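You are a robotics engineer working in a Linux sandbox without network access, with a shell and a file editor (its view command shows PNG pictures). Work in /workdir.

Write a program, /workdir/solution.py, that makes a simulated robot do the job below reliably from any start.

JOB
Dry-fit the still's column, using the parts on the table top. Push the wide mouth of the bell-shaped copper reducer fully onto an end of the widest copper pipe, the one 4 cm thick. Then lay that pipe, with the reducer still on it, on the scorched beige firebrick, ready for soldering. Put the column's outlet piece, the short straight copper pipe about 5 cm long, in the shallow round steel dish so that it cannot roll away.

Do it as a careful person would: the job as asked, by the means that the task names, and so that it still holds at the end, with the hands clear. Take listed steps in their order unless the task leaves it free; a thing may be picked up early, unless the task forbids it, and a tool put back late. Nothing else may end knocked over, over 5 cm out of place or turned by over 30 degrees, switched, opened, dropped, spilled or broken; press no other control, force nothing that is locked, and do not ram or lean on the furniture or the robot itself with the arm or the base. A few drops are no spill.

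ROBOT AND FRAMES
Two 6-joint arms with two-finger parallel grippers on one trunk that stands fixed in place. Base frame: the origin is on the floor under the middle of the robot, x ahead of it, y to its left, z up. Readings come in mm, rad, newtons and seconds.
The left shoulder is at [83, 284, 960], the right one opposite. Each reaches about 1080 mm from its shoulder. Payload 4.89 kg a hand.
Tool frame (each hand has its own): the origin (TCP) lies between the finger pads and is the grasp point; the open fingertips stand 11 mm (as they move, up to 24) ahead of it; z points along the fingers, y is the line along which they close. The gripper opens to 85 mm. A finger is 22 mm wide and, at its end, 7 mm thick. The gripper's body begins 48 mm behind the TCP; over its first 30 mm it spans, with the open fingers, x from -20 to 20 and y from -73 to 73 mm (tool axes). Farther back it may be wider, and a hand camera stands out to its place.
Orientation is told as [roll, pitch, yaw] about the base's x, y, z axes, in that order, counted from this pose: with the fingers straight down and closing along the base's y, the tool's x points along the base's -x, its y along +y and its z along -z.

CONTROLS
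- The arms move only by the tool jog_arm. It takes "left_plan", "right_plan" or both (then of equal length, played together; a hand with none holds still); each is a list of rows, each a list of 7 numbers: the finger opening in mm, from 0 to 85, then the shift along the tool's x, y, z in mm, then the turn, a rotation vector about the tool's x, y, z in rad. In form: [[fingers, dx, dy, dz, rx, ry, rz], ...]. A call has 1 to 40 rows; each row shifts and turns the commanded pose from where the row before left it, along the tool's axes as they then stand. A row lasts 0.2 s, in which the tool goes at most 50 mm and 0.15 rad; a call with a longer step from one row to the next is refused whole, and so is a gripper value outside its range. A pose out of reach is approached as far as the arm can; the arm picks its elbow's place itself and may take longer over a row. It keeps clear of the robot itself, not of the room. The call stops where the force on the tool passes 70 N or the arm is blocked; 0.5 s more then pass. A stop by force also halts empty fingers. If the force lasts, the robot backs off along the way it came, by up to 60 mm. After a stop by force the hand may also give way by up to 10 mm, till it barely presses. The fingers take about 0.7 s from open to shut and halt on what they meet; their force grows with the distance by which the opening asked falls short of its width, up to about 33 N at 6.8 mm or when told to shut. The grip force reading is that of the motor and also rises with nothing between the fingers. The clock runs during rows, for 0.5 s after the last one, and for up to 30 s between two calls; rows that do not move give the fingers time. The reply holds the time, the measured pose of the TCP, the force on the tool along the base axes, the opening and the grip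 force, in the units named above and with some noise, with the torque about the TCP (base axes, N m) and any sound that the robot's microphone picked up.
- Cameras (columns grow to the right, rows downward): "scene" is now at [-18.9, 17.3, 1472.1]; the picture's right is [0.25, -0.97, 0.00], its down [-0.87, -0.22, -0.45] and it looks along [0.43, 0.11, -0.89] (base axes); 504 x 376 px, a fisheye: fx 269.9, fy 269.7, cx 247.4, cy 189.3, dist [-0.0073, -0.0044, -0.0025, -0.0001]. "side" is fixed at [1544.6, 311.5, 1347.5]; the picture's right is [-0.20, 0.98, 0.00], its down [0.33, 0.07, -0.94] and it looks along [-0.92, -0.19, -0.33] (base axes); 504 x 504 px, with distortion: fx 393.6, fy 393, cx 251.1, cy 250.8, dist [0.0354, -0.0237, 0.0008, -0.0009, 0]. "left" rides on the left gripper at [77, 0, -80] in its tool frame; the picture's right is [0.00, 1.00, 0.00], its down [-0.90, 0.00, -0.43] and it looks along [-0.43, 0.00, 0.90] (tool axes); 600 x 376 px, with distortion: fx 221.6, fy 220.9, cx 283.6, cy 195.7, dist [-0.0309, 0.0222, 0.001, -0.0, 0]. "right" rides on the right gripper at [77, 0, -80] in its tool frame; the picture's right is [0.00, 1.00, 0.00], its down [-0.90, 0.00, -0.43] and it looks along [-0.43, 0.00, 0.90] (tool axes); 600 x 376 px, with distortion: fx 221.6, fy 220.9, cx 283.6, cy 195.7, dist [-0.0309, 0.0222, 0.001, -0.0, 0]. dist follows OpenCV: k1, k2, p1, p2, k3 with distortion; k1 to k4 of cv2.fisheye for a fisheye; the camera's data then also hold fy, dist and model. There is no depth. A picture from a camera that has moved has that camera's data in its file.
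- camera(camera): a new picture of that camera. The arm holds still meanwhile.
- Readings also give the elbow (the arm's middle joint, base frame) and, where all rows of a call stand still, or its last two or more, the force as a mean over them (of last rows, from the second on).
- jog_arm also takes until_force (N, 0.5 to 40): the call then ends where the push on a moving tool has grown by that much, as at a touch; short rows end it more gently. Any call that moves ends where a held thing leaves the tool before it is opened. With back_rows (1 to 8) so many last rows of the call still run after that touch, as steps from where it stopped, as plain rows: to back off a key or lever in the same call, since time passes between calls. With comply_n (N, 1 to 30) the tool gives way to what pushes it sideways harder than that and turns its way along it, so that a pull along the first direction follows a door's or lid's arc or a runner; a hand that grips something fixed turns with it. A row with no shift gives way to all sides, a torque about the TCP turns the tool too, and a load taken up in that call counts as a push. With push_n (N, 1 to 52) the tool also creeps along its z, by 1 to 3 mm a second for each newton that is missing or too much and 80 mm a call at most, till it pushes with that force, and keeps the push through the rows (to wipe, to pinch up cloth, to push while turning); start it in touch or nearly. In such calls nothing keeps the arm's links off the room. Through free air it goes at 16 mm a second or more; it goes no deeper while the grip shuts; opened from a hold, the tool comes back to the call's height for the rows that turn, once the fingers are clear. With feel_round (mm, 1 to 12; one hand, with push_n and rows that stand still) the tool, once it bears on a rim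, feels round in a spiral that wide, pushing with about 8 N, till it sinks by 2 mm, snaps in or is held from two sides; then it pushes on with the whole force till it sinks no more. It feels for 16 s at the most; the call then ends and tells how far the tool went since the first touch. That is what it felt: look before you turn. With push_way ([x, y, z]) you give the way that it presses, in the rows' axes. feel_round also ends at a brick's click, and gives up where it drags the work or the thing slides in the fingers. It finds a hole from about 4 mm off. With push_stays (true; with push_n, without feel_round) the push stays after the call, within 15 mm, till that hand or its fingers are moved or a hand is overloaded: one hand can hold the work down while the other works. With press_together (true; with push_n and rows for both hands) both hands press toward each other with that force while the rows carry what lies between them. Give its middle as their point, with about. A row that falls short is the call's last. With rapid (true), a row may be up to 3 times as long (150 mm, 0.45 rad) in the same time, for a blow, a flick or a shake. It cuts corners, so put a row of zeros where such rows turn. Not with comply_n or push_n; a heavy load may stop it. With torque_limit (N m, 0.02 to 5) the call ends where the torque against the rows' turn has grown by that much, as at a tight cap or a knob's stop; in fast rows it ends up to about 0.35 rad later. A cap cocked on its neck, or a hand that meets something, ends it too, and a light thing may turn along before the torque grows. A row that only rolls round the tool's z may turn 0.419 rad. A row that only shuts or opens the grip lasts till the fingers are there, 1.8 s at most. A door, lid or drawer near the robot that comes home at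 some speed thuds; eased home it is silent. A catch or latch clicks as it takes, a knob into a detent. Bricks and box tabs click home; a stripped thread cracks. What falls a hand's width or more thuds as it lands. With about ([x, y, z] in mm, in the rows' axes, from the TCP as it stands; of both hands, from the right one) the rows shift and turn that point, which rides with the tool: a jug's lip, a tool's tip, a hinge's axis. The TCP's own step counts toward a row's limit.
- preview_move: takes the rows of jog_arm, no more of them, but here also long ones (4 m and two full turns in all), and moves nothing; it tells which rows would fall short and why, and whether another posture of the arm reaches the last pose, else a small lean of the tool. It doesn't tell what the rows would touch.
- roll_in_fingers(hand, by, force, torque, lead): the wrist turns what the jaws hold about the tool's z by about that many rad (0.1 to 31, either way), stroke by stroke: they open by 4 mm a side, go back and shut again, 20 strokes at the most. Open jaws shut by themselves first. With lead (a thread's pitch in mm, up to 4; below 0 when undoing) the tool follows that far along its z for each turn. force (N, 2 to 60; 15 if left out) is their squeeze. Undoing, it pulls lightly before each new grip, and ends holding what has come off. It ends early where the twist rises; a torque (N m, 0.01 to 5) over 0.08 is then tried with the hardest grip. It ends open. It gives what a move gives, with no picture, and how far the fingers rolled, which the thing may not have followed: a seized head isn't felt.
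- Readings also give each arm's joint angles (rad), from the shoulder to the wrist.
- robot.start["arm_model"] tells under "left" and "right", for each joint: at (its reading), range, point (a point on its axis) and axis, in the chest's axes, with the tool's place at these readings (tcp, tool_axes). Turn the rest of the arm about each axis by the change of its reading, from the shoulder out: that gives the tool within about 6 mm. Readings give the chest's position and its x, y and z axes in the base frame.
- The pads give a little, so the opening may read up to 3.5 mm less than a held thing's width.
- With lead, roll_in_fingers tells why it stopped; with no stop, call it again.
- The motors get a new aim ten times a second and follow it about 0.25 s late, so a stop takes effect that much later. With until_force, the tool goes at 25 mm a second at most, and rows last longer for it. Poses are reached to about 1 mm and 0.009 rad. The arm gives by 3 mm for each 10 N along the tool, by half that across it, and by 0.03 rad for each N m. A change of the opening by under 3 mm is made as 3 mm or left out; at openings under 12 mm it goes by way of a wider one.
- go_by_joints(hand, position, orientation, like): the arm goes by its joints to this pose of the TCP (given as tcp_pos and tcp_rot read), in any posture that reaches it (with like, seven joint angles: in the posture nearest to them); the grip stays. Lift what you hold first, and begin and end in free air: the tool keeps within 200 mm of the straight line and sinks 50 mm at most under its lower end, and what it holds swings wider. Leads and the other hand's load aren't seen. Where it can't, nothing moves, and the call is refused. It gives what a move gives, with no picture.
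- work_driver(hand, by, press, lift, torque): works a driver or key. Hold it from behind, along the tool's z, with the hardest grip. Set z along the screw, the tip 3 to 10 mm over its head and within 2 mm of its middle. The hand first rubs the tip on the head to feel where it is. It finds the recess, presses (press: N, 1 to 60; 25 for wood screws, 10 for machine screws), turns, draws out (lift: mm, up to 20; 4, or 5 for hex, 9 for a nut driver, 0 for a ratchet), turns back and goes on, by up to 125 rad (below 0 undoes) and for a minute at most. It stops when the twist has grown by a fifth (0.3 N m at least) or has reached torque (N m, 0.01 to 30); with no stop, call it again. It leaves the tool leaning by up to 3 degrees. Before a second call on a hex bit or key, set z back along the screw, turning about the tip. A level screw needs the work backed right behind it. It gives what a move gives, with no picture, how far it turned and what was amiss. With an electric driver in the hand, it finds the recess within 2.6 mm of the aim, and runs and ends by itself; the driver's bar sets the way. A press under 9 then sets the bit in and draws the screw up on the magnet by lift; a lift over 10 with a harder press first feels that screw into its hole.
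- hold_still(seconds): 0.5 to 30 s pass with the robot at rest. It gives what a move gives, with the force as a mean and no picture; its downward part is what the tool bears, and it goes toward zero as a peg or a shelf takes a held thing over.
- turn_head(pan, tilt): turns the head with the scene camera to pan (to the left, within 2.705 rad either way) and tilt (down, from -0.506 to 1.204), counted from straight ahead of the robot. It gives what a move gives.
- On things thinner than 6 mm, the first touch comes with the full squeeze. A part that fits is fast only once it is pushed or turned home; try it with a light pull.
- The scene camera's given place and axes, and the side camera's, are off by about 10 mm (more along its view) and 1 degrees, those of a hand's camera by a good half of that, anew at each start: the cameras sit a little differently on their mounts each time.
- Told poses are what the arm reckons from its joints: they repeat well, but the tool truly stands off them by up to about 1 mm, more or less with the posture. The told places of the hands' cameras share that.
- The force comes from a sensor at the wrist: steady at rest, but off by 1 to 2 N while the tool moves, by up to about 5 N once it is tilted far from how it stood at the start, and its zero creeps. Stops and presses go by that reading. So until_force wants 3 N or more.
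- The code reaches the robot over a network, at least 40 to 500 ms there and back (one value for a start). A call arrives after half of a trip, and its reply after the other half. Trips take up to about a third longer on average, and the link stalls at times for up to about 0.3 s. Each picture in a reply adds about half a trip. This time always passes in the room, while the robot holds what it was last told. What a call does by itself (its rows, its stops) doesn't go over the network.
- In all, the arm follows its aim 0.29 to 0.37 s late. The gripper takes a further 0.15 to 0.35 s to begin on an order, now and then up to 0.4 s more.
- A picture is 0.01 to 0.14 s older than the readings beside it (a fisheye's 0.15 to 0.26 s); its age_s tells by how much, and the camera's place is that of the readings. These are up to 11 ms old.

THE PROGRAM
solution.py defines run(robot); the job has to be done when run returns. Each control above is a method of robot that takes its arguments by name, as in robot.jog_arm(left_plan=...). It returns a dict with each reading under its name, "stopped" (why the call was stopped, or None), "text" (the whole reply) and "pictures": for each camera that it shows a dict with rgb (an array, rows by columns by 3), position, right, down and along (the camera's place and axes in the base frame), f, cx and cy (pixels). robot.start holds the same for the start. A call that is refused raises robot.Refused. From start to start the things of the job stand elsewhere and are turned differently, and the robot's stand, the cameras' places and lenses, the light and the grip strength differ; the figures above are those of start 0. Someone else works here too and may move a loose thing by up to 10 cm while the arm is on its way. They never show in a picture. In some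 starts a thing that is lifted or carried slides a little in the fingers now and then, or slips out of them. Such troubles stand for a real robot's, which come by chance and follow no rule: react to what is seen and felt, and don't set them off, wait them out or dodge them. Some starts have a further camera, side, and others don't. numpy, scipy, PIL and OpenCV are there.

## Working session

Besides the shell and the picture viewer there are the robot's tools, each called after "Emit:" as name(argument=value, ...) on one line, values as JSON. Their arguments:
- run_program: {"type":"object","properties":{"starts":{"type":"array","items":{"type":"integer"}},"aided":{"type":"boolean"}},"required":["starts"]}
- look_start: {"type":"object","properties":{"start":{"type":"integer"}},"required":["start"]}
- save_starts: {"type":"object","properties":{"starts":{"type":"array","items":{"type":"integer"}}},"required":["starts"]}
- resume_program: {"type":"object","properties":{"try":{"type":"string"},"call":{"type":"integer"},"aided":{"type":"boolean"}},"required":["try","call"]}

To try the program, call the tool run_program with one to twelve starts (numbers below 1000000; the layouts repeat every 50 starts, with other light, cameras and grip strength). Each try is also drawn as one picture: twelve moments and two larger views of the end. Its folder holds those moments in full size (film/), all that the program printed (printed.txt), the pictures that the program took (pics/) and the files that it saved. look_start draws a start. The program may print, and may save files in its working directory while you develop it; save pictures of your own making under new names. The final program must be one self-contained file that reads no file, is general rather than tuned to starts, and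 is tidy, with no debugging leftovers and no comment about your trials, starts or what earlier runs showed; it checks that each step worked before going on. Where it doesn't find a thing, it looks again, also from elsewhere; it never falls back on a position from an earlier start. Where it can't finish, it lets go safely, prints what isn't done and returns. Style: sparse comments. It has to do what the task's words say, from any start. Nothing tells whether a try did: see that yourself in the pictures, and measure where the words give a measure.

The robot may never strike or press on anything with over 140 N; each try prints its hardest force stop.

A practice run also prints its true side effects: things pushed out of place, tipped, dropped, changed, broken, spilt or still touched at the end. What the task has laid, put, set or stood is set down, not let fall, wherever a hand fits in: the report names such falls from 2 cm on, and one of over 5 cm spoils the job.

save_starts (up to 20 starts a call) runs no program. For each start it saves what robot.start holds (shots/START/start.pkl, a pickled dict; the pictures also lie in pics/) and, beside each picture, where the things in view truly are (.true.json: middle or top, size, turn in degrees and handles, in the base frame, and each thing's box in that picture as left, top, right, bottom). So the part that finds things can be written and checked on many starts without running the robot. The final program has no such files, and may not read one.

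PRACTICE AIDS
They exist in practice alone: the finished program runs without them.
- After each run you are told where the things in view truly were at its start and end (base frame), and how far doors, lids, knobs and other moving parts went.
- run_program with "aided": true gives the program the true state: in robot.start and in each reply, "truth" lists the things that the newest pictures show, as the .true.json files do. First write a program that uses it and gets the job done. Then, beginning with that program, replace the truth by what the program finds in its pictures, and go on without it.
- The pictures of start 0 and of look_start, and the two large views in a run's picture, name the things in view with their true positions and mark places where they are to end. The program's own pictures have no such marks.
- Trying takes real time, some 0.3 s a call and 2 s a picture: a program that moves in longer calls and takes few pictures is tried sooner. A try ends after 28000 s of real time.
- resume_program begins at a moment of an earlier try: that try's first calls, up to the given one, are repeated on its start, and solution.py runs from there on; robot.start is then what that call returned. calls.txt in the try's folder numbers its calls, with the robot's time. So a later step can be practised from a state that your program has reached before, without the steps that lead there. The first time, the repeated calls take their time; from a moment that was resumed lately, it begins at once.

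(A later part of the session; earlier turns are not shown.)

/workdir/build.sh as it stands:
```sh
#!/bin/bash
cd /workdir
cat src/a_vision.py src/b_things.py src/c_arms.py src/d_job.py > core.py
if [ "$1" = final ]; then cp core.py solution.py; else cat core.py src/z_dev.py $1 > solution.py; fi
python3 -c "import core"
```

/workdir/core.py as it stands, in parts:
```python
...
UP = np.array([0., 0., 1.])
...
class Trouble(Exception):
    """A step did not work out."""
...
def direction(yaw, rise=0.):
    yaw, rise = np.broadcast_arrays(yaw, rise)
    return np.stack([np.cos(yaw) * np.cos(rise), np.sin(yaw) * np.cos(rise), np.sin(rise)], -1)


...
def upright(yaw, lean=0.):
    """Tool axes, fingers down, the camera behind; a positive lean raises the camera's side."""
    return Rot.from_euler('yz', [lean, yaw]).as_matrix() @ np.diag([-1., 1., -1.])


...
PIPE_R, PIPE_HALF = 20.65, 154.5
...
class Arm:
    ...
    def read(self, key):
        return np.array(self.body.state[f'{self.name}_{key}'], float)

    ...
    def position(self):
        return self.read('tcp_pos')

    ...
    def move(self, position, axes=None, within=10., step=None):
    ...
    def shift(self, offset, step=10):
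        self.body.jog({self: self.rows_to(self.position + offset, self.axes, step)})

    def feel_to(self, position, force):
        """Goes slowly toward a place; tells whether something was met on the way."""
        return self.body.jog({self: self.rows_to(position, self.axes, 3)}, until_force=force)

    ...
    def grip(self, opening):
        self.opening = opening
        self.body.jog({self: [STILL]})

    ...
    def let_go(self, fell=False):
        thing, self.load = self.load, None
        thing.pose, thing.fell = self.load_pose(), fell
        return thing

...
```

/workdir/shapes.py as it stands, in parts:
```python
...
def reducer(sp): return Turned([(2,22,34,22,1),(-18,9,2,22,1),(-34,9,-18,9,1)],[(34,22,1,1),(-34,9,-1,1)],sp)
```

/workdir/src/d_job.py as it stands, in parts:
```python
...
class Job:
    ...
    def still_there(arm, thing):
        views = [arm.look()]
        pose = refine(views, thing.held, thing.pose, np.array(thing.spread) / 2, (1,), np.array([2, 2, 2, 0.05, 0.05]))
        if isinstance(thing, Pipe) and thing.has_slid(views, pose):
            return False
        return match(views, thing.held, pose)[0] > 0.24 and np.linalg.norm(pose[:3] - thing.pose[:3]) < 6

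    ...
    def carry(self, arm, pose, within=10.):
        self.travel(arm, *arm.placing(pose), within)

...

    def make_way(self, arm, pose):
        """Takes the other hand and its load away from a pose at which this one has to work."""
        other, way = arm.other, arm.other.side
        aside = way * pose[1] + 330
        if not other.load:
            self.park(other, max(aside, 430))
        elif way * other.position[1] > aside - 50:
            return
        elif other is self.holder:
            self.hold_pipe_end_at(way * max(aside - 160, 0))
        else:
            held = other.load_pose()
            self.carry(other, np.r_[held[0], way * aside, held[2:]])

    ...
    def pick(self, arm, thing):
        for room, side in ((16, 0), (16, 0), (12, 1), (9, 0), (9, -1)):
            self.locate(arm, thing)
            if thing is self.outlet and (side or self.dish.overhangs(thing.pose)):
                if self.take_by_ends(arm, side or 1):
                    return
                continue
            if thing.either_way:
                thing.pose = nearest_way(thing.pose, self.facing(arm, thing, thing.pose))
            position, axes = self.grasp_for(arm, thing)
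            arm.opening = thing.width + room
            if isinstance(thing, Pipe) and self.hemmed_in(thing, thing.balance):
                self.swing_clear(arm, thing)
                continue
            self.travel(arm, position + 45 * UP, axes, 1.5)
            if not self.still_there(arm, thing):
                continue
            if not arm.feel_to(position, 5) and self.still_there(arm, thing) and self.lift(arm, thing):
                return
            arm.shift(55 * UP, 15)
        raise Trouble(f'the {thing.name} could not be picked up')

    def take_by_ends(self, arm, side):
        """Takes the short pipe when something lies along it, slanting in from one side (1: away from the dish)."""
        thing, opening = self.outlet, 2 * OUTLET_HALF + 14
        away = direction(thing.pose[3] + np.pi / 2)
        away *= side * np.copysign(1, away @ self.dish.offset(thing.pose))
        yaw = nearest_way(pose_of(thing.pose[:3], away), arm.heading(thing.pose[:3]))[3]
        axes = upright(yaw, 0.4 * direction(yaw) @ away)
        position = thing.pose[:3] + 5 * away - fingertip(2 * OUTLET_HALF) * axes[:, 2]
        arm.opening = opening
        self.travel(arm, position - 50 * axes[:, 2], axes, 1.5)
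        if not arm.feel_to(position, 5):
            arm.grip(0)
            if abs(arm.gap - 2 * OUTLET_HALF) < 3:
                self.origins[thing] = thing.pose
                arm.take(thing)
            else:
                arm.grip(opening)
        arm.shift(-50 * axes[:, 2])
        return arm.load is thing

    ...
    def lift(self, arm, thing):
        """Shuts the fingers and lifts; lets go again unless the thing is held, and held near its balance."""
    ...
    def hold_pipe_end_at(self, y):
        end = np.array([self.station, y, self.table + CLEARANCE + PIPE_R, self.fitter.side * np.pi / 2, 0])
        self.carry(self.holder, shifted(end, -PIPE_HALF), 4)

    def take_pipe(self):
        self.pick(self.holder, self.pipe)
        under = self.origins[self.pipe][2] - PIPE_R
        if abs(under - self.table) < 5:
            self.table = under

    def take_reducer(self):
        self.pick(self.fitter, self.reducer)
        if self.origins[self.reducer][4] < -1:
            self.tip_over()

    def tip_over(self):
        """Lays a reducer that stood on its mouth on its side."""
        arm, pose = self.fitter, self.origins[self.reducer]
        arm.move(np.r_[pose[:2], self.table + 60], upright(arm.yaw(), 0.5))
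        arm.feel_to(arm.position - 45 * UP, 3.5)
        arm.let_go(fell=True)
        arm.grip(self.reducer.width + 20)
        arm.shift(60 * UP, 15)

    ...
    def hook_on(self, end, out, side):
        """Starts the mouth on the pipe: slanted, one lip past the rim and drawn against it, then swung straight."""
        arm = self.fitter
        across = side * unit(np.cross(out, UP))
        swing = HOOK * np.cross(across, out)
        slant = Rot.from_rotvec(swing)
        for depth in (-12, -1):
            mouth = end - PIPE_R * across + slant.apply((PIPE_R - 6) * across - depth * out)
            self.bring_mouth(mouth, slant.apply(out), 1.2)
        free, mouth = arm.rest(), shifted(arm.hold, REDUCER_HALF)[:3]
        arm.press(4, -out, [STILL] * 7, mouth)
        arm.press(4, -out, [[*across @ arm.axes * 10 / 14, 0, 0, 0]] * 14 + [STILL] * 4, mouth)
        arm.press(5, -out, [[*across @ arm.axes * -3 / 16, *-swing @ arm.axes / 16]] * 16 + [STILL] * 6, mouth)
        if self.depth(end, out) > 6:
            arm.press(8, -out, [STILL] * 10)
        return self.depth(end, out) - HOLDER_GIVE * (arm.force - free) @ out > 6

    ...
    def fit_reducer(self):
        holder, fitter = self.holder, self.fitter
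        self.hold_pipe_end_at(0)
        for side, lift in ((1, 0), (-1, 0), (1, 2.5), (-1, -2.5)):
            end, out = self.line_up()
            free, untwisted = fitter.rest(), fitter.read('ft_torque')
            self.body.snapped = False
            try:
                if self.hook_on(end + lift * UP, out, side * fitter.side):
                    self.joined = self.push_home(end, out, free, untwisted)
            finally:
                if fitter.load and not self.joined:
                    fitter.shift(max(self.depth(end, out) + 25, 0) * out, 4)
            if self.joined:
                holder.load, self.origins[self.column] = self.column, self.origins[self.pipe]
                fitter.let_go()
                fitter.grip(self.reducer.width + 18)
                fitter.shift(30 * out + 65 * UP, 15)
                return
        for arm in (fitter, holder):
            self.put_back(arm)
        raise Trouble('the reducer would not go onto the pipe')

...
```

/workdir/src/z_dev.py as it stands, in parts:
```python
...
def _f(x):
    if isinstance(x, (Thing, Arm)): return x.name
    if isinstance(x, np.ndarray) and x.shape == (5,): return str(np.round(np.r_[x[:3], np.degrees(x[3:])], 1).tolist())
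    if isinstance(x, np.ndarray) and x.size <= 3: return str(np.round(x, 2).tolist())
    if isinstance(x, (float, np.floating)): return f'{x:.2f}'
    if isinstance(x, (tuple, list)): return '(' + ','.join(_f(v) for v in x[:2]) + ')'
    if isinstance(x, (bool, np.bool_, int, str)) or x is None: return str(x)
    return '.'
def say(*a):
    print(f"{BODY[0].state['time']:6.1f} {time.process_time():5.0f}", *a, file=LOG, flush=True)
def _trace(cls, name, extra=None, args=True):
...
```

View /workdir/tmp/fs1.png

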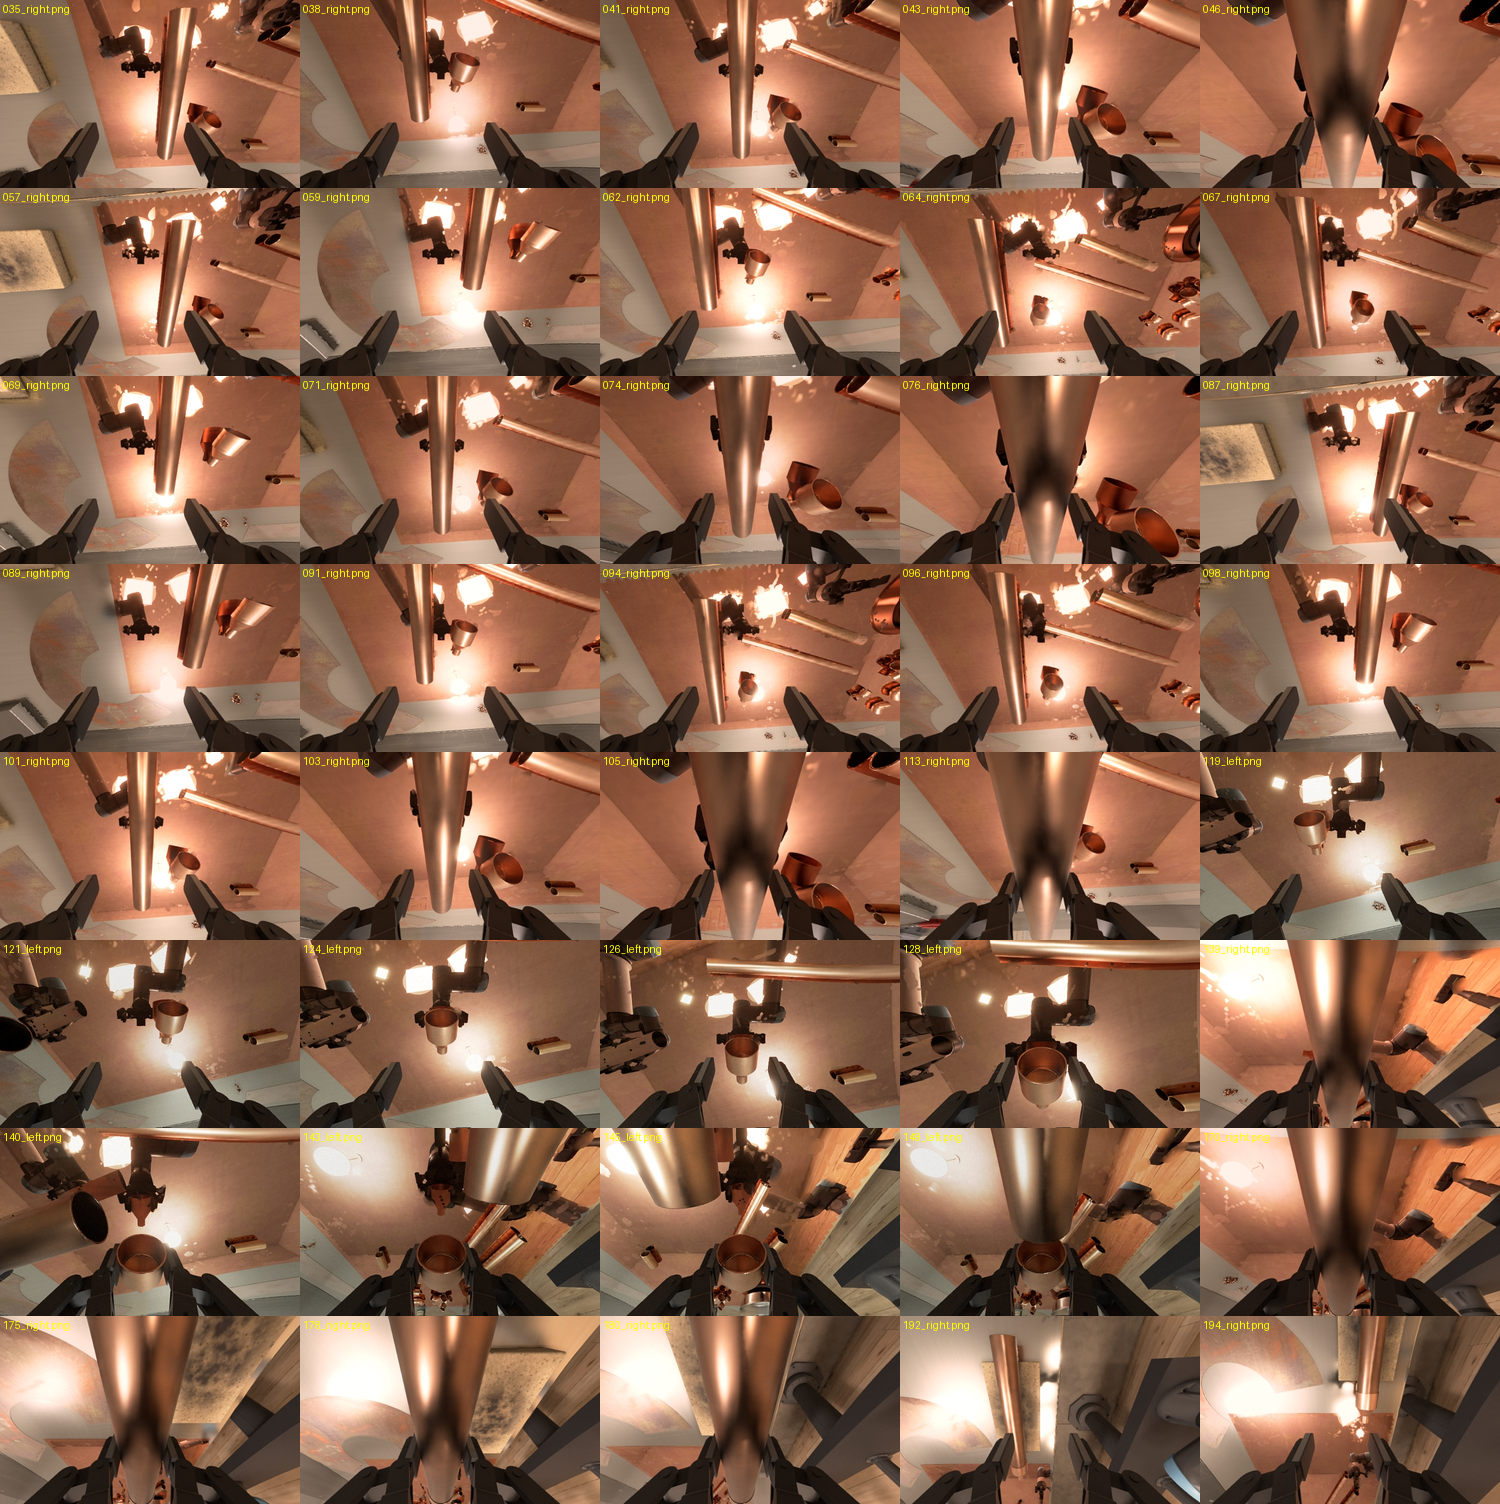

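```bash
cd /workdir; python3 - <<'E'
p='src/d_job.py'; s=open(p).read()
def rep(a,b,n=1):
    global s
    assert s.count(a)==n,(a,s.count(a)); s=s.replace(a,b)
rep("""            if not arm.feel_to(position, 5) and self.still_there(arm, thing) and self.lift(arm, thing):
                return
            arm.shift(55 * UP, 15)
        raise Trouble(f'the {thing.name} could not be picked up')
""","""            if self.reach_down(arm, thing, position) and self.still_there(arm, thing) and self.lift(arm, thing):
                return
            arm.shift(55 * UP, 15)
        raise Trouble(f'the {thing.name} could not be picked up')

    def reach_down(self, arm, thing, position):
        \"\"\"Lowers the open fingers; the light reducer can be taken higher up if they meet a neighbour beside it.\"\"\"
        if not arm.feel_to(position, 5):
            return True
        arm.shift(4 * UP)
        return thing is self.reducer and arm.position[2] < position[2] + 18
""")
rep("self.origins[thing] = thing.pose","self.origins.setdefault(thing, thing.pose)",2)
rep("under = self.origins[self.pipe][2] - PIPE_R","under = self.pipe.pose[2] - PIPE_R")
rep("if self.origins[self.reducer][4] < -1:","if self.reducer.pose[4] < -1:")
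rep("""        arm, pose = self.fitter, self.origins[self.reducer]
        arm.move(np.r_[pose[:2], self.table + 60], upright(arm.yaw(), 0.5))""","""        arm = self.fitter
        arm.move(np.r_[self.reducer.pose[:2], self.table + 60], upright(arm.yaw(), 0.5))""")
open(p,'w').write(s)
E
cat > tmp/inj9.py <<'E'


# ---- staging (dev only): the reducer is let go beside another pipe before the first line-up
_line_up = Job.line_up
STAGED = []
def _staged(self):
    if STAGED:
        return _line_up(self)
    STAGED.append(1)
    b = self.brick.pose
    off = np.array([50 * round((b[0] - 600) / 50), 50 * round((b[1] + 380) / 50), 0.])
    case = int(round(off[1] / 50)) + 1
    axis = direction(np.radians(68)); perp = np.array([axis[1], -axis[0], 0])
    mid = np.array([688, 204, 0.]) + off
    s, gap, yaw = ((-85, 30.5, -112), (-90, 27, -90), (-70, 33, -125))[case]
    pose = np.r_[mid + s * axis + gap * perp + (self.table + 20.5 + 16) * UP, np.radians(yaw), 0.35]
    self.make_way(self.fitter, pose)
    self.carry(self.fitter, pose, 2)
    self.fitter.let_go(fell=True)
    self.fitter.grip(56)
    say('TROUBLE injected reducer beside the thin pipe', case, _f(pose))
    raise Trouble('staged')
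Job.line_up = _staged
_trace(Job, 'reach_down')
E
./build.sh tmp/inj9.py; awk 'length>120' core.py; cat summ.py
```

```text
import sys,glob,re
for d in sorted(glob.glob(f'runs/{sys.argv[1]}_start*'), key=lambda s:int(s.split('start')[1])):
    L=open(d+'/log.txt').read().split('\n')
    print('==',d, [l.split('->')[1][6:] for l in L if ' survey ' in l and '->' in l])
    out=[]
    for l in L:
        w=l.split()
        if len(w)<3: continue
        r=' '.join(w[2:])
        if r.startswith('settle'): m=re.match(r'settle (\D+) (\S+) \[([^\]]*)\]',r); out.append(f"{m[1][:5]}:{m[2]}")
        elif r.startswith('search'): m=re.findall(r'\((-?\d\.\d+),\[([\d.-]+), ([\d.-]+)',r); out.append('S'+r.split(') ')[-1][:5]+':'+'/'.join(f'{a}@{float(x):.0f},{float(y):.0f}' for a,x,y in m))
        elif r.startswith('still_there'): out.append('st'+w[-4])
        elif r.startswith('press'): out.append('p'+w[5])
        elif r.startswith(('hook_on','push_home','lift')): out.append(w[2][:4]+':'+r.split('-> ')[1][0]+(' gf'+r.split('gf ')[1].split()[0] if 'gf' in r else ''))
        elif r.startswith(('heard','TROUBLE')): out.append(f'[{w[0]} {r[:70]}]')
        elif r.startswith('see_load') and 'False' in r: out.append('[load?]')
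        elif r.startswith('feel_to') and '-> True' in r and ' 5 ->' in r: out.append('[blocked]')
        elif r.startswith(('swing_clear','tip_over','take_by_ends')): out.append('['+w[2]+']')
    print(' '.join(out).replace('p4 p4 p5 ','').replace('heard: ',''))
```

Emit:
run_program(starts=[218,223,228])

```text
start 218: the program ran to its end; ended at 434 s after 272 calls; force stops 0; side effects: none; picture: runs/039_start218/film.png
truly, at the start (base frame, mm): wide copper pipe middle [703.0, -63.0, 911.0], turned -94.0 degrees; firebrick top [600.0, -430.0, 922.0], turned 90.0 degrees; short copper pipe middle [864.0, 180.0, 898.0], turned -5.0 degrees; steel parts dish middle [563.0, 415.0, 912.0], turned -178.0 degrees; medium copper pipe middle [626.0, 192.0, 901.0], turned -23.0 degrees; firebrick middle [600.0, -430.0, 906.0], turned 90.0 degrees; first bend of the large copper sheet middle [728.0, -200.0, 890.0], turned to -0.0 degrees (shut 0.0, open 45.0); 29 cm thin copper pipe middle [688.0, 154.0, 898.0], turned -22.0 degrees; second bend of the large copper sheet middle [728.0, -143.0, 890.0], turned to -0.0 degrees (shut 0.0, open 45.0); third bend of the large copper sheet middle [728.0, -86.0, 890.0], turned to 0.0 degrees (shut 0.0, open 45.0); large copper sheet middle [728.0, 141.0, 890.0], turned 90.0 degrees; seventh bend of the large copper sheet middle [728.0, 197.0, 890.0], turned to 0.0 degrees (shut 0.0, open 45.0); sixth bend of the large copper sheet middle [728.0, 84.0, 890.0], turned to 0.0 degrees (shut 0.0, open 45.0); eighth bend of the large copper sheet middle [728.0, 254.0, 890.0], turned to -0.0 degrees (shut 0.0, open 45.0); fourth bend of the large copper sheet middle [728.0, -29.0, 890.0], turned to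 -0.0 degrees (shut 0.0, open 45.0); fifth bend of the large copper sheet middle [728.0, 27.0, 890.0], turned to -0.0 degrees (shut 0.0, open 45.0)
truly, at the end (base frame, mm): wide copper pipe middle [600.0, -433.0, 942.0], turned 0.0 degrees; firebrick top [600.0, -430.0, 922.0], turned 90.0 degrees; short copper pipe middle [562.0, 415.0, 912.0], turned -7.0 degrees; steel parts dish middle [563.0, 415.0, 912.0], turned -178.0 degrees; firebrick middle [600.0, -430.0, 906.0], turned 90.0 degrees; copper reducer coupling middle [600.0, -273.0, 942.0], turned 0.0 degrees; copper tee middle [727.0, 413.0, 909.0], turned -40.0 degrees; eleventh bend of the large copper sheet middle [728.0, 424.0, 890.0], turned to -0.0 degrees (shut 0.0, open 45.0); twelfth bend of the large copper sheet middle [728.0, 481.0, 890.0], turned to -0.0 degrees (shut 0.0, open 45.0); flat copper ring middle [558.0, 626.0, 890.0], turned 90.0 degrees; tenth bend of the large copper sheet middle [728.0, 368.0, 890.0], turned to -0.0 degrees (shut 0.0, open 45.0); copper tee middle [752.0, 392.0, 902.0], turned -35.0 degrees; ninth bend of the large copper sheet middle [728.0, 311.0, 890.0], turned to 0.0 degrees (shut 0.0, open 45.0); medium copper pipe middle [626.0, 192.0, 902.0], turned -23.0 degrees; eighth bend of the large copper sheet middle [728.0, 254.0, 890.0], turned to -0.0 degrees (shut 0.0, open 45.0); right-angle copper elbow middle [819.0, 419.0, 900.0], turned 28.0 degrees
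truly, parts that move: first bend of the large copper sheet turns from 0 (shut) to 45 (open) degrees: -0 at the start, -0 to -0 on the way, -0 at the end; second bend of the large copper sheet turns from 0 (shut) to 45 (open) degrees: -0 at the start, -0 to -0 on the way, -0 at the end; third bend of the large copper sheet turns from 0 (shut) to 45 (open) degrees: 0 at the start, 0 to 0 on the way, 0 at the end; seventh bend of the large copper sheet turns from 0 (shut) to 45 (open) degrees: 0 at the start, 0 to 0 on the way, 0 at the end; sixth bend of the large copper sheet turns from 0 (shut) to 45 (open) degrees: 0 at the start, 0 to 0 on the way, 0 at the end; eighth bend of the large copper sheet turns from 0 (shut) to 45 (open) degrees: -0 at the start, -0 to -0 on the way, -0 at the end; fourth bend of the large copper sheet turns from 0 (shut) to 45 (open) degrees: -0 at the start, -0 to -0 on the way, -0 at the end; fifth bend of the large copper sheet turns from 0 (shut) to 45 (open) degrees: -0 at the start, -0 to -0 on the way, -0 at the end
TROUBLE 132.1 join staged
TROUBLE 186.3 set_down the reducer slipped out of the fingers
TROUBLE 232.3 join the right hand fell 5 mm short
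TROUBLE 255.6 line_up the right hand had a poor hold
Done.

start 223: the program ran to its end; ended at 349 s after 226 calls; force stops 0; side effects: none; picture: runs/039_start223/film.png
truly, at the start (base frame, mm): wide copper pipe middle [703.0, 37.0, 911.0], turned -94.0 degrees; firebrick top [600.0, -330.0, 922.0], turned 90.0 degrees; short copper pipe middle [864.0, 280.0, 898.0], turned -5.0 degrees; steel parts dish middle [569.0, 524.0, 912.0], turned 94.0 degrees; medium copper pipe middle [626.0, 292.0, 901.0], turned -23.0 degrees; firebrick middle [600.0, -330.0, 906.0], turned 90.0 degrees; first bend of the large copper sheet middle [728.0, -100.0, 890.0], turned to -0.0 degrees (shut 0.0, open 45.0); second bend of the large copper sheet middle [728.0, -43.0, 890.0], turned to -0.0 degrees (shut 0.0, open 45.0); 29 cm thin copper pipe middle [688.0, 254.0, 898.0], turned -22.0 degrees; third bend of the large copper sheet middle [728.0, 14.0, 890.0], turned to 0.0 degrees (shut 0.0, open 45.0); eighth bend of the large copper sheet middle [728.0, 354.0, 890.0], turned to -0.0 degrees (shut 0.0, open 45.0); ninth bend of the large copper sheet middle [728.0, 411.0, 890.0], turned to -0.0 degrees (shut 0.0, open 45.0); seventh bend of the large copper sheet middle [728.0, 297.0, 890.0], turned to 0.0 degrees (shut 0.0, open 45.0); tenth bend of the large copper sheet middle [728.0, 468.0, 890.0], turned to -0.0 degrees (shut 0.0, open 45.0); large copper sheet middle [728.0, 241.0, 890.0], turned 90.0 degrees; copper tee middle [727.0, 513.0, 909.0], turned -40.0 degrees
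truly, at the end (base frame, mm): wide copper pipe middle [600.0, -326.0, 942.0], turned 0.0 degrees; firebrick top [600.0, -330.0, 922.0], turned 90.0 degrees; short copper pipe middle [571.0, 524.0, 913.0], turned 175.0 degrees; steel parts dish middle [569.0, 524.0, 912.0], turned 94.0 degrees; firebrick middle [600.0, -330.0, 906.0], turned 90.0 degrees; medium copper pipe middle [626.0, 292.0, 901.0], turned -23.0 degrees; ninth bend of the large copper sheet middle [728.0, 411.0, 890.0], turned to -0.0 degrees (shut 0.0, open 45.0); copper tee middle [727.0, 513.0, 909.0], turned -40.0 degrees; tenth bend of the large copper sheet middle [728.0, 468.0, 890.0], turned to -0.0 degrees (shut 0.0, open 45.0); eighth bend of the large copper sheet middle [728.0, 354.0, 890.0], turned to -0.0 degrees (shut 0.0, open 45.0); copper tee middle [752.0, 492.0, 902.0], turned -35.0 degrees; eleventh bend of the large copper sheet middle [728.0, 524.0, 890.0], turned to -0.0 degrees (shut 0.0, open 45.0); 29 cm thin copper pipe middle [688.0, 254.0, 898.0], turned -22.0 degrees; copper reducer coupling middle [600.0, -166.0, 942.0], turned 0.0 degrees; seventh bend of the large copper sheet middle [728.0, 297.0, 890.0], turned to 0.0 degrees (shut 0.0, open 45.0); twelfth bend of the large copper sheet middle [728.0, 581.0, 890.0], turned to -0.0 degrees (shut 0.0, open 45.0)
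truly, parts that move: first bend of the large copper sheet turns from 0 (shut) to 45 (open) degrees: -0 at the start, -0 to -0 on the way, -0 at the end; second bend of the large copper sheet turns from 0 (shut) to 45 (open) degrees: -0 at the start, -0 to -0 on the way, -0 at the end; third bend of the large copper sheet turns from 0 (shut) to 45 (open) degrees: 0 at the start, 0 to 0 on the way, 0 at the end; eighth bend of the large copper sheet turns from 0 (shut) to 45 (open) degrees: -0 at the start, -0 to -0 on the way, -0 at the end; ninth bend of the large copper sheet turns from 0 (shut) to 45 (open) degrees: -0 at the start, -0 to -0 on the way, -0 at the end; seventh bend of the large copper sheet turns from 0 (shut) to 45 (open) degrees: 0 at the start, 0 to 0 on the way, 0 at the end; tenth bend of the large copper sheet turns from 0 (shut) to 45 (open) degrees: -0 at the start, -0 to -0 on the way, -0 at the end; fifth bend of the large copper sheet turns from 0 (shut) to 45 (open) degrees: -0 at the start, -0 to -0 on the way, -0 at the end
TROUBLE 125.7 join staged
TROUBLE 183.6 line_up the left hand had a poor hold
Done.

start 228: the program ran to its end; ended at 380 s after 218 calls; force stops 0; side effects: none; picture: runs/039_start228/film.png
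truly, at the start (base frame, mm): wide copper pipe middle [703.0, -13.0, 911.0], turned -94.0 degrees; firebrick top [600.0, -380.0, 922.0], turned 90.0 degrees; short copper pipe middle [864.0, 230.0, 898.0], turned -5.0 degrees; steel parts dish middle [587.0, 472.0, 912.0], turned -1.0 degrees; medium copper pipe middle [626.0, 242.0, 901.0], turned -23.0 degrees; 29 cm thin copper pipe middle [688.0, 204.0, 898.0], turned -22.0 degrees; seventh bend of the large copper sheet middle [728.0, 247.0, 890.0], turned to 0.0 degrees (shut 0.0, open 45.0); large copper sheet middle [728.0, 191.0, 890.0], turned 90.0 degrees; eighth bend of the large copper sheet middle [728.0, 304.0, 890.0], turned to -0.0 degrees (shut 0.0, open 45.0); firebrick middle [600.0, -380.0, 906.0], turned 90.0 degrees; sixth bend of the large copper sheet middle [728.0, 134.0, 890.0], turned to 0.0 degrees (shut 0.0, open 45.0); ninth bend of the large copper sheet middle [728.0, 361.0, 890.0], turned to -0.0 degrees (shut 0.0, open 45.0); first bend of the large copper sheet middle [728.0, -150.0, 890.0], turned to -0.0 degrees (shut 0.0, open 45.0); second bend of the large copper sheet middle [728.0, -93.0, 890.0], turned to -0.0 degrees (shut 0.0, open 45.0); fifth bend of the large copper sheet middle [728.0, 77.0, 890.0], turned to -0.0 degrees (shut 0.0, open 45.0); tenth bend of the large copper sheet middle [728.0, 418.0, 890.0], turned to -0.0 degrees (shut 0.0, open 45.0)
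truly, at the end (base frame, mm): wide copper pipe middle [600.0, -377.0, 942.0], turned 0.0 degrees; firebrick top [600.0, -380.0, 922.0], turned 90.0 degrees; short copper pipe middle [586.0, 471.0, 912.0], turned -4.0 degrees; steel parts dish middle [587.0, 472.0, 912.0], turned -1.0 degrees; firebrick middle [600.0, -380.0, 906.0], turned 90.0 degrees; copper reducer coupling middle [600.0, -216.0, 942.0], turned 0.0 degrees; copper tee middle [727.0, 463.0, 909.0], turned -40.0 degrees; tenth bend of the large copper sheet middle [728.0, 418.0, 890.0], turned to -0.0 degrees (shut 0.0, open 45.0); eleventh bend of the large copper sheet middle [728.0, 474.0, 890.0], turned to -0.0 degrees (shut 0.0, open 45.0); medium copper pipe middle [626.0, 242.0, 901.0], turned -23.0 degrees; copper tee middle [752.0, 442.0, 902.0], turned -35.0 degrees; ninth bend of the large copper sheet middle [728.0, 361.0, 890.0], turned to -0.0 degrees (shut 0.0, open 45.0); twelfth bend of the large copper sheet middle [728.0, 531.0, 890.0], turned to -0.0 degrees (shut 0.0, open 45.0); eighth bend of the large copper sheet middle [728.0, 304.0, 890.0], turned to -0.0 degrees (shut 0.0, open 45.0); flat copper ring middle [558.0, 676.0, 890.0], turned 90.0 degrees; seventh bend of the large copper sheet middle [728.0, 247.0, 890.0], turned to 0.0 degrees (shut 0.0, open 45.0)
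truly, parts that move: seventh bend of the large copper sheet turns from 0 (shut) to 45 (open) degrees: 0 at the start, 0 to 0 on the way, 0 at the end; eighth bend of the large copper sheet turns from 0 (shut) to 45 (open) degrees: -0 at the start, -0 to -0 on the way, -0 at the end; sixth bend of the large copper sheet turns from 0 (shut) to 45 (open) degrees: 0 at the start, 0 to 0 on the way, 0 at the end; ninth bend of the large copper sheet turns from 0 (shut) to 45 (open) degrees: -0 at the start, -0 to -0 on the way, -0 at the end; first bend of the large copper sheet turns from 0 (shut) to 45 (open) degrees: -0 at the start, -0 to -0 on the way, -0 at the end; second bend of the large copper sheet turns from 0 (shut) to 45 (open) degrees: -0 at the start, -0 to -0 on the way, -0 at the end; fifth bend of the large copper sheet turns from 0 (shut) to 45 (open) degrees: -0 at the start, -0 to -0 on the way, -0 at the end; tenth bend of the large copper sheet turns from 0 (shut) to 45 (open) degrees: -0 at the start, -0 to -0 on the way, -0 at the end
TROUBLE 146.1 join staged
TROUBLE 212.8 line_up the left hand had a poor hold
Done.
```

```bash
cd /workdir; awk '$1>=130 && $1<=335' runs/039_start218/log.txt | grep -v "shot\|settle\|has_slid\| rest \|press\|depth" | cut -c1-170; for s in 223 228; do echo == $s; awk '/staged/{f=1} /poor hold/{if(f)exit} f' runs/039_start$s/log.txt | grep "feel_to\|reach_down\|see_load\|set_down" | cut -c1-150; done
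```

```text
 132.1    50 TROUBLE injected reducer beside the thin pipe 0 [684.4, 63.8, 926.1, -112.0, 20.1]
 132.1    50 TROUBLE in join staged
 143.5    60 search -> ((0.38,[681.0, 52.9, 913.3, 248.2, -1.4]),(0.15,[663.6, 32.1, 909.8, 46.4, 19.9])) reducer
 156.8    60 locate left reducer -> None [680.8, 52.2, 912.9, 248.3, -1.8]
 158.3    60 still_there left reducer -> True 
 162.1    60 stop stopped in row 15 (left hand): the force on the tool changed by as muc
 162.1    60 feel_to left [674.55, 36.38, 914.35] 5 -> True [675.2, 35.7, 926.1] F [-0.5, 0.5, 2.3]
 163.0    60 reach_down left reducer [674.55, 36.38, 914.35] -> True 
 163.0    60 still_there left reducer -> True 
 170.7    60 lift left reducer -> True gap 44.4 gf 41.0 F [-0.1, 0.8, -0.2] T [-0.14, -0.02, -0.02]
 170.7    60 pick left reducer -> None 
 175.7    60 see_load right -> True [14.5, 0.2, 11.9, -180.2, 9.0]
 175.7    60 see_load left -> True [-15.1, -0.0, 20.1, -0.1, -8.7]
 186.3    61 TROUBLE in set_down the reducer slipped out of the fingers
 196.0    70 search -> ((0.44,[729.7, 21.7, 910.6, 176.2, 19.8]),(0.20,[711.3, -220.1, 946.0, 94.1, 15.6])) reducer
 210.5    70 locate left reducer -> None [729.5, 21.6, 910.8, 175.6, 19.1]
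 212.2    70 still_there left reducer -> True 
 216.1    70 feel_to left [713.46, 22.8, 918.4] 5 -> False [712.7, 23.0, 918.5] F [0.1, -0.6, 0.8]
 216.1    70 reach_down left reducer [713.46, 22.8, 918.4] -> True 
 216.1    71 still_there left reducer -> True 
 223.8    71 lift left reducer -> True gap 44.4 gf 40.0 F [-0.2, 1.1, -0.6] T [-0.13, -0.04, -0.04]
 223.8    71 pick left reducer -> None 
 232.3    71 TROUBLE in join the right hand fell 5 mm short
 233.3    71 see_load right -> True [14.5, 0.2, 18.1, -180.0, -4.9]
 248.3    71 stop stopped in row 8 (right hand): the force on the tool changed by as muc
 248.3    71 feel_to right [718.2, -64.6, 905.0] 3.50 -> True [719.2, -63.9, 926.4] F [0.2, 1.0, -1.9]
 255.6    71 set_down right [702.5, -63.0, 910.3, -4.1, -0.4] -> None 
 255.6    71 put_back right -> None 
 255.6    71 TROUBLE in line_up the right hand had a poor hold
 265.7    71 locate right wide pipe -> None [671.4, -60.0, 909.9, -4.0, -0.3]
 267.4    72 still_there right wide pipe -> True 
 271.3    72 feel_to right [684.35, -60.87, 914.87] 5 -> False [683.7, -60.6, 914.7] F [0.2, -0.2, 0.7]
 271.3    72 reach_down right wide pipe [684.35, -60.87, 914.87] -> True 
 271.3    72 still_there right wide pipe -> True 
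 279.9    72 see_load right -> True [13.2, 0.1, 1.1, 179.9, 15.4]
 279.9    72 holds_level right -> True [671.0, -59.3, 1010.3, -4.1, -0.7]
 279.9    72 lift right wide pipe -> True gap 40.4 gf 40.6 F [0.3, -0.3, -4.1] T [0.02, 0.02, 0.02]
 279.9    72 pick right wide pipe -> None 
 285.4    72 see_load right -> True [13.2, 0.2, 11.0, 179.9, 10.3]
 285.4    72 see_load left -> True [-17.1, -0.1, 4.5, 0.2, -8.0]
 290.0    72 see_load left -> True [-17.4, -0.4, 4.3, 0.4, -7.2]
 292.0    72 see_load left -> True [-17.3, -0.1, 5.9, -0.1, -9.7]
 292.0    73 find_pipe_end -> ([700.55, 0.31, 975.37],[0.0, 0.99, 0.11]) 
 294.0    73 see_load left -> True [-17.2, -0.1, 6.0, -0.0, -10.2]
 294.0    73 find_pipe_end -> ([700.43, 0.35, 975.36],[0.0, 0.99, 0.11]) 
 294.0    73 line_up -> ([700.43, 0.35, 975.36],[0.0, 0.99, 0.11]) 
 313.8    73 hook_on [700.43, 0.35, 975.36] [0.0, 0.99, 0.11] 1 -> True 
 324.1    73 heard: snap
 330.4    73 push_home [700.43, 0.35, 975.36] [0.0, 0.99, 0.11] [-0.6, 0.8, 0.5] [-0.19, -0.1, -0.05] -> True 
 333.6    73 join -> None 
 333.6    73 see_load right -> True [14.6, 0.2, 10.3, -180.1, 10.1]
== 223
 158.3    64 feel_to left [681.23, 153.9, 915.72] 5 -> True [682.0, 153.6, 926.1] F [0.6, 0.7, 1.2]
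 159.2    64 reach_down left reducer [681.23, 153.9, 915.72] -> True 
 167.4    64 see_load right -> True [13.6, -0.1, 1.4, 180.0, 14.7]
 167.4    64 see_load left -> True [-15.0, -0.0, 18.7, 0.2, -7.3]
 180.4    64 feel_to left [764.7, 117.4, 911.5] 3.50 -> True [765.2, 117.4, 932.5] F [-0.1, 1.0, 1.5]
 183.6    64 set_down left [775.0, 113.3, 911.5, 160.7, 19.1] -> None 
== 228
 179.5    59 feel_to left [680.33, 91.51, 919.38] 5 -> True [680.7, 91.3, 926.5] F [-0.1, 0.5, 1.5]
 180.5    59 reach_down left reducer [680.33, 91.51, 919.38] -> True 
 193.2    59 see_load right -> True [13.6, 0.2, 1.2, -179.9, 15.5]
 193.2    59 see_load left -> True [-21.3, 0.1, 16.4, -0.2, -6.7]
 209.5    59 feel_to left [757.8, 68.6, 910.0] 3.50 -> True [758.2, 68.7, 930.4] F [0.7, -0.3, 0.5]
 212.8    59 set_down left [774.0, 63.0, 910.4, 161.0, 19.3] -> None 
```

```bash
cd /workdir; python3 - <<'E'
p='src/d_job.py'; s=open(p).read()
def rep(a,b,n=1):
    global s
    assert s.count(a)==n,(a,s.count(a)); s=s.replace(a,b)
rep("    def make_way(self, arm, pose):","    def make_way(self, arm, pose, room=330):")
rep("aside = way * pose[1] + 330","aside = way * pose[1] + room")
rep("""        self.hold_pipe_end_at(0)
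""","""        self.make_way(holder, (self.station, 0), 110)
        self.hold_pipe_end_at(0)
""")
rep("        arm.shift(4 * UP)\n        return thing is self.reducer and arm.position[2] < position[2] + 18","        arm.shift(3 * UP)\n        return thing is self.reducer and arm.position[2] < position[2] + 18")
open(p,'w').write(s)
E
./build.sh final; awk 'length>120' solution.py; python3 -m pyflakes solution.py 2>&1 | head; cp solution.py tmp/final_040.py; diff tmp/final_038.py solution.py
```

```text
python3.13: No module named pyflakes
940c940
<     def make_way(self, arm, pose):
---
>     def make_way(self, arm, pose, room=330):
943c943
<         aside = way * pose[1] + 330
---
>         aside = way * pose[1] + room
987c987
<             if not arm.feel_to(position, 5) and self.still_there(arm, thing) and self.lift(arm, thing):
---
>             if self.reach_down(arm, thing, position) and self.still_there(arm, thing) and self.lift(arm, thing):
991a992,998
>     def reach_down(self, arm, thing, position):
>         """Lowers the open fingers; the light reducer can be taken higher up if they meet a neighbour beside it."""
>         if not arm.feel_to(position, 5):
>             return True
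>         arm.shift(3 * UP)
>         return thing is self.reducer and arm.position[2] < position[2] + 18
> 
1005c1012
<                 self.origins[thing] = thing.pose
---
>                 self.origins.setdefault(thing, thing.pose)
1046c1053
<             self.origins[thing] = thing.pose
---
>             self.origins.setdefault(thing, thing.pose)
1098c1105
<         under = self.origins[self.pipe][2] - PIPE_R
---
>         under = self.pipe.pose[2] - PIPE_R
1104c1111
<         if self.origins[self.reducer][4] < -1:
---
>         if self.reducer.pose[4] < -1:
1109,1110c1116,1117
<         arm, pose = self.fitter, self.origins[self.reducer]
<         arm.move(np.r_[pose[:2], self.table + 60], upright(arm.yaw(), 0.5))
---
>         arm = self.fitter
>         arm.move(np.r_[self.reducer.pose[:2], self.table + 60], upright(arm.yaw(), 0.5))
1218a1226
>         self.make_way(holder, (self.station, 0), 110)
```

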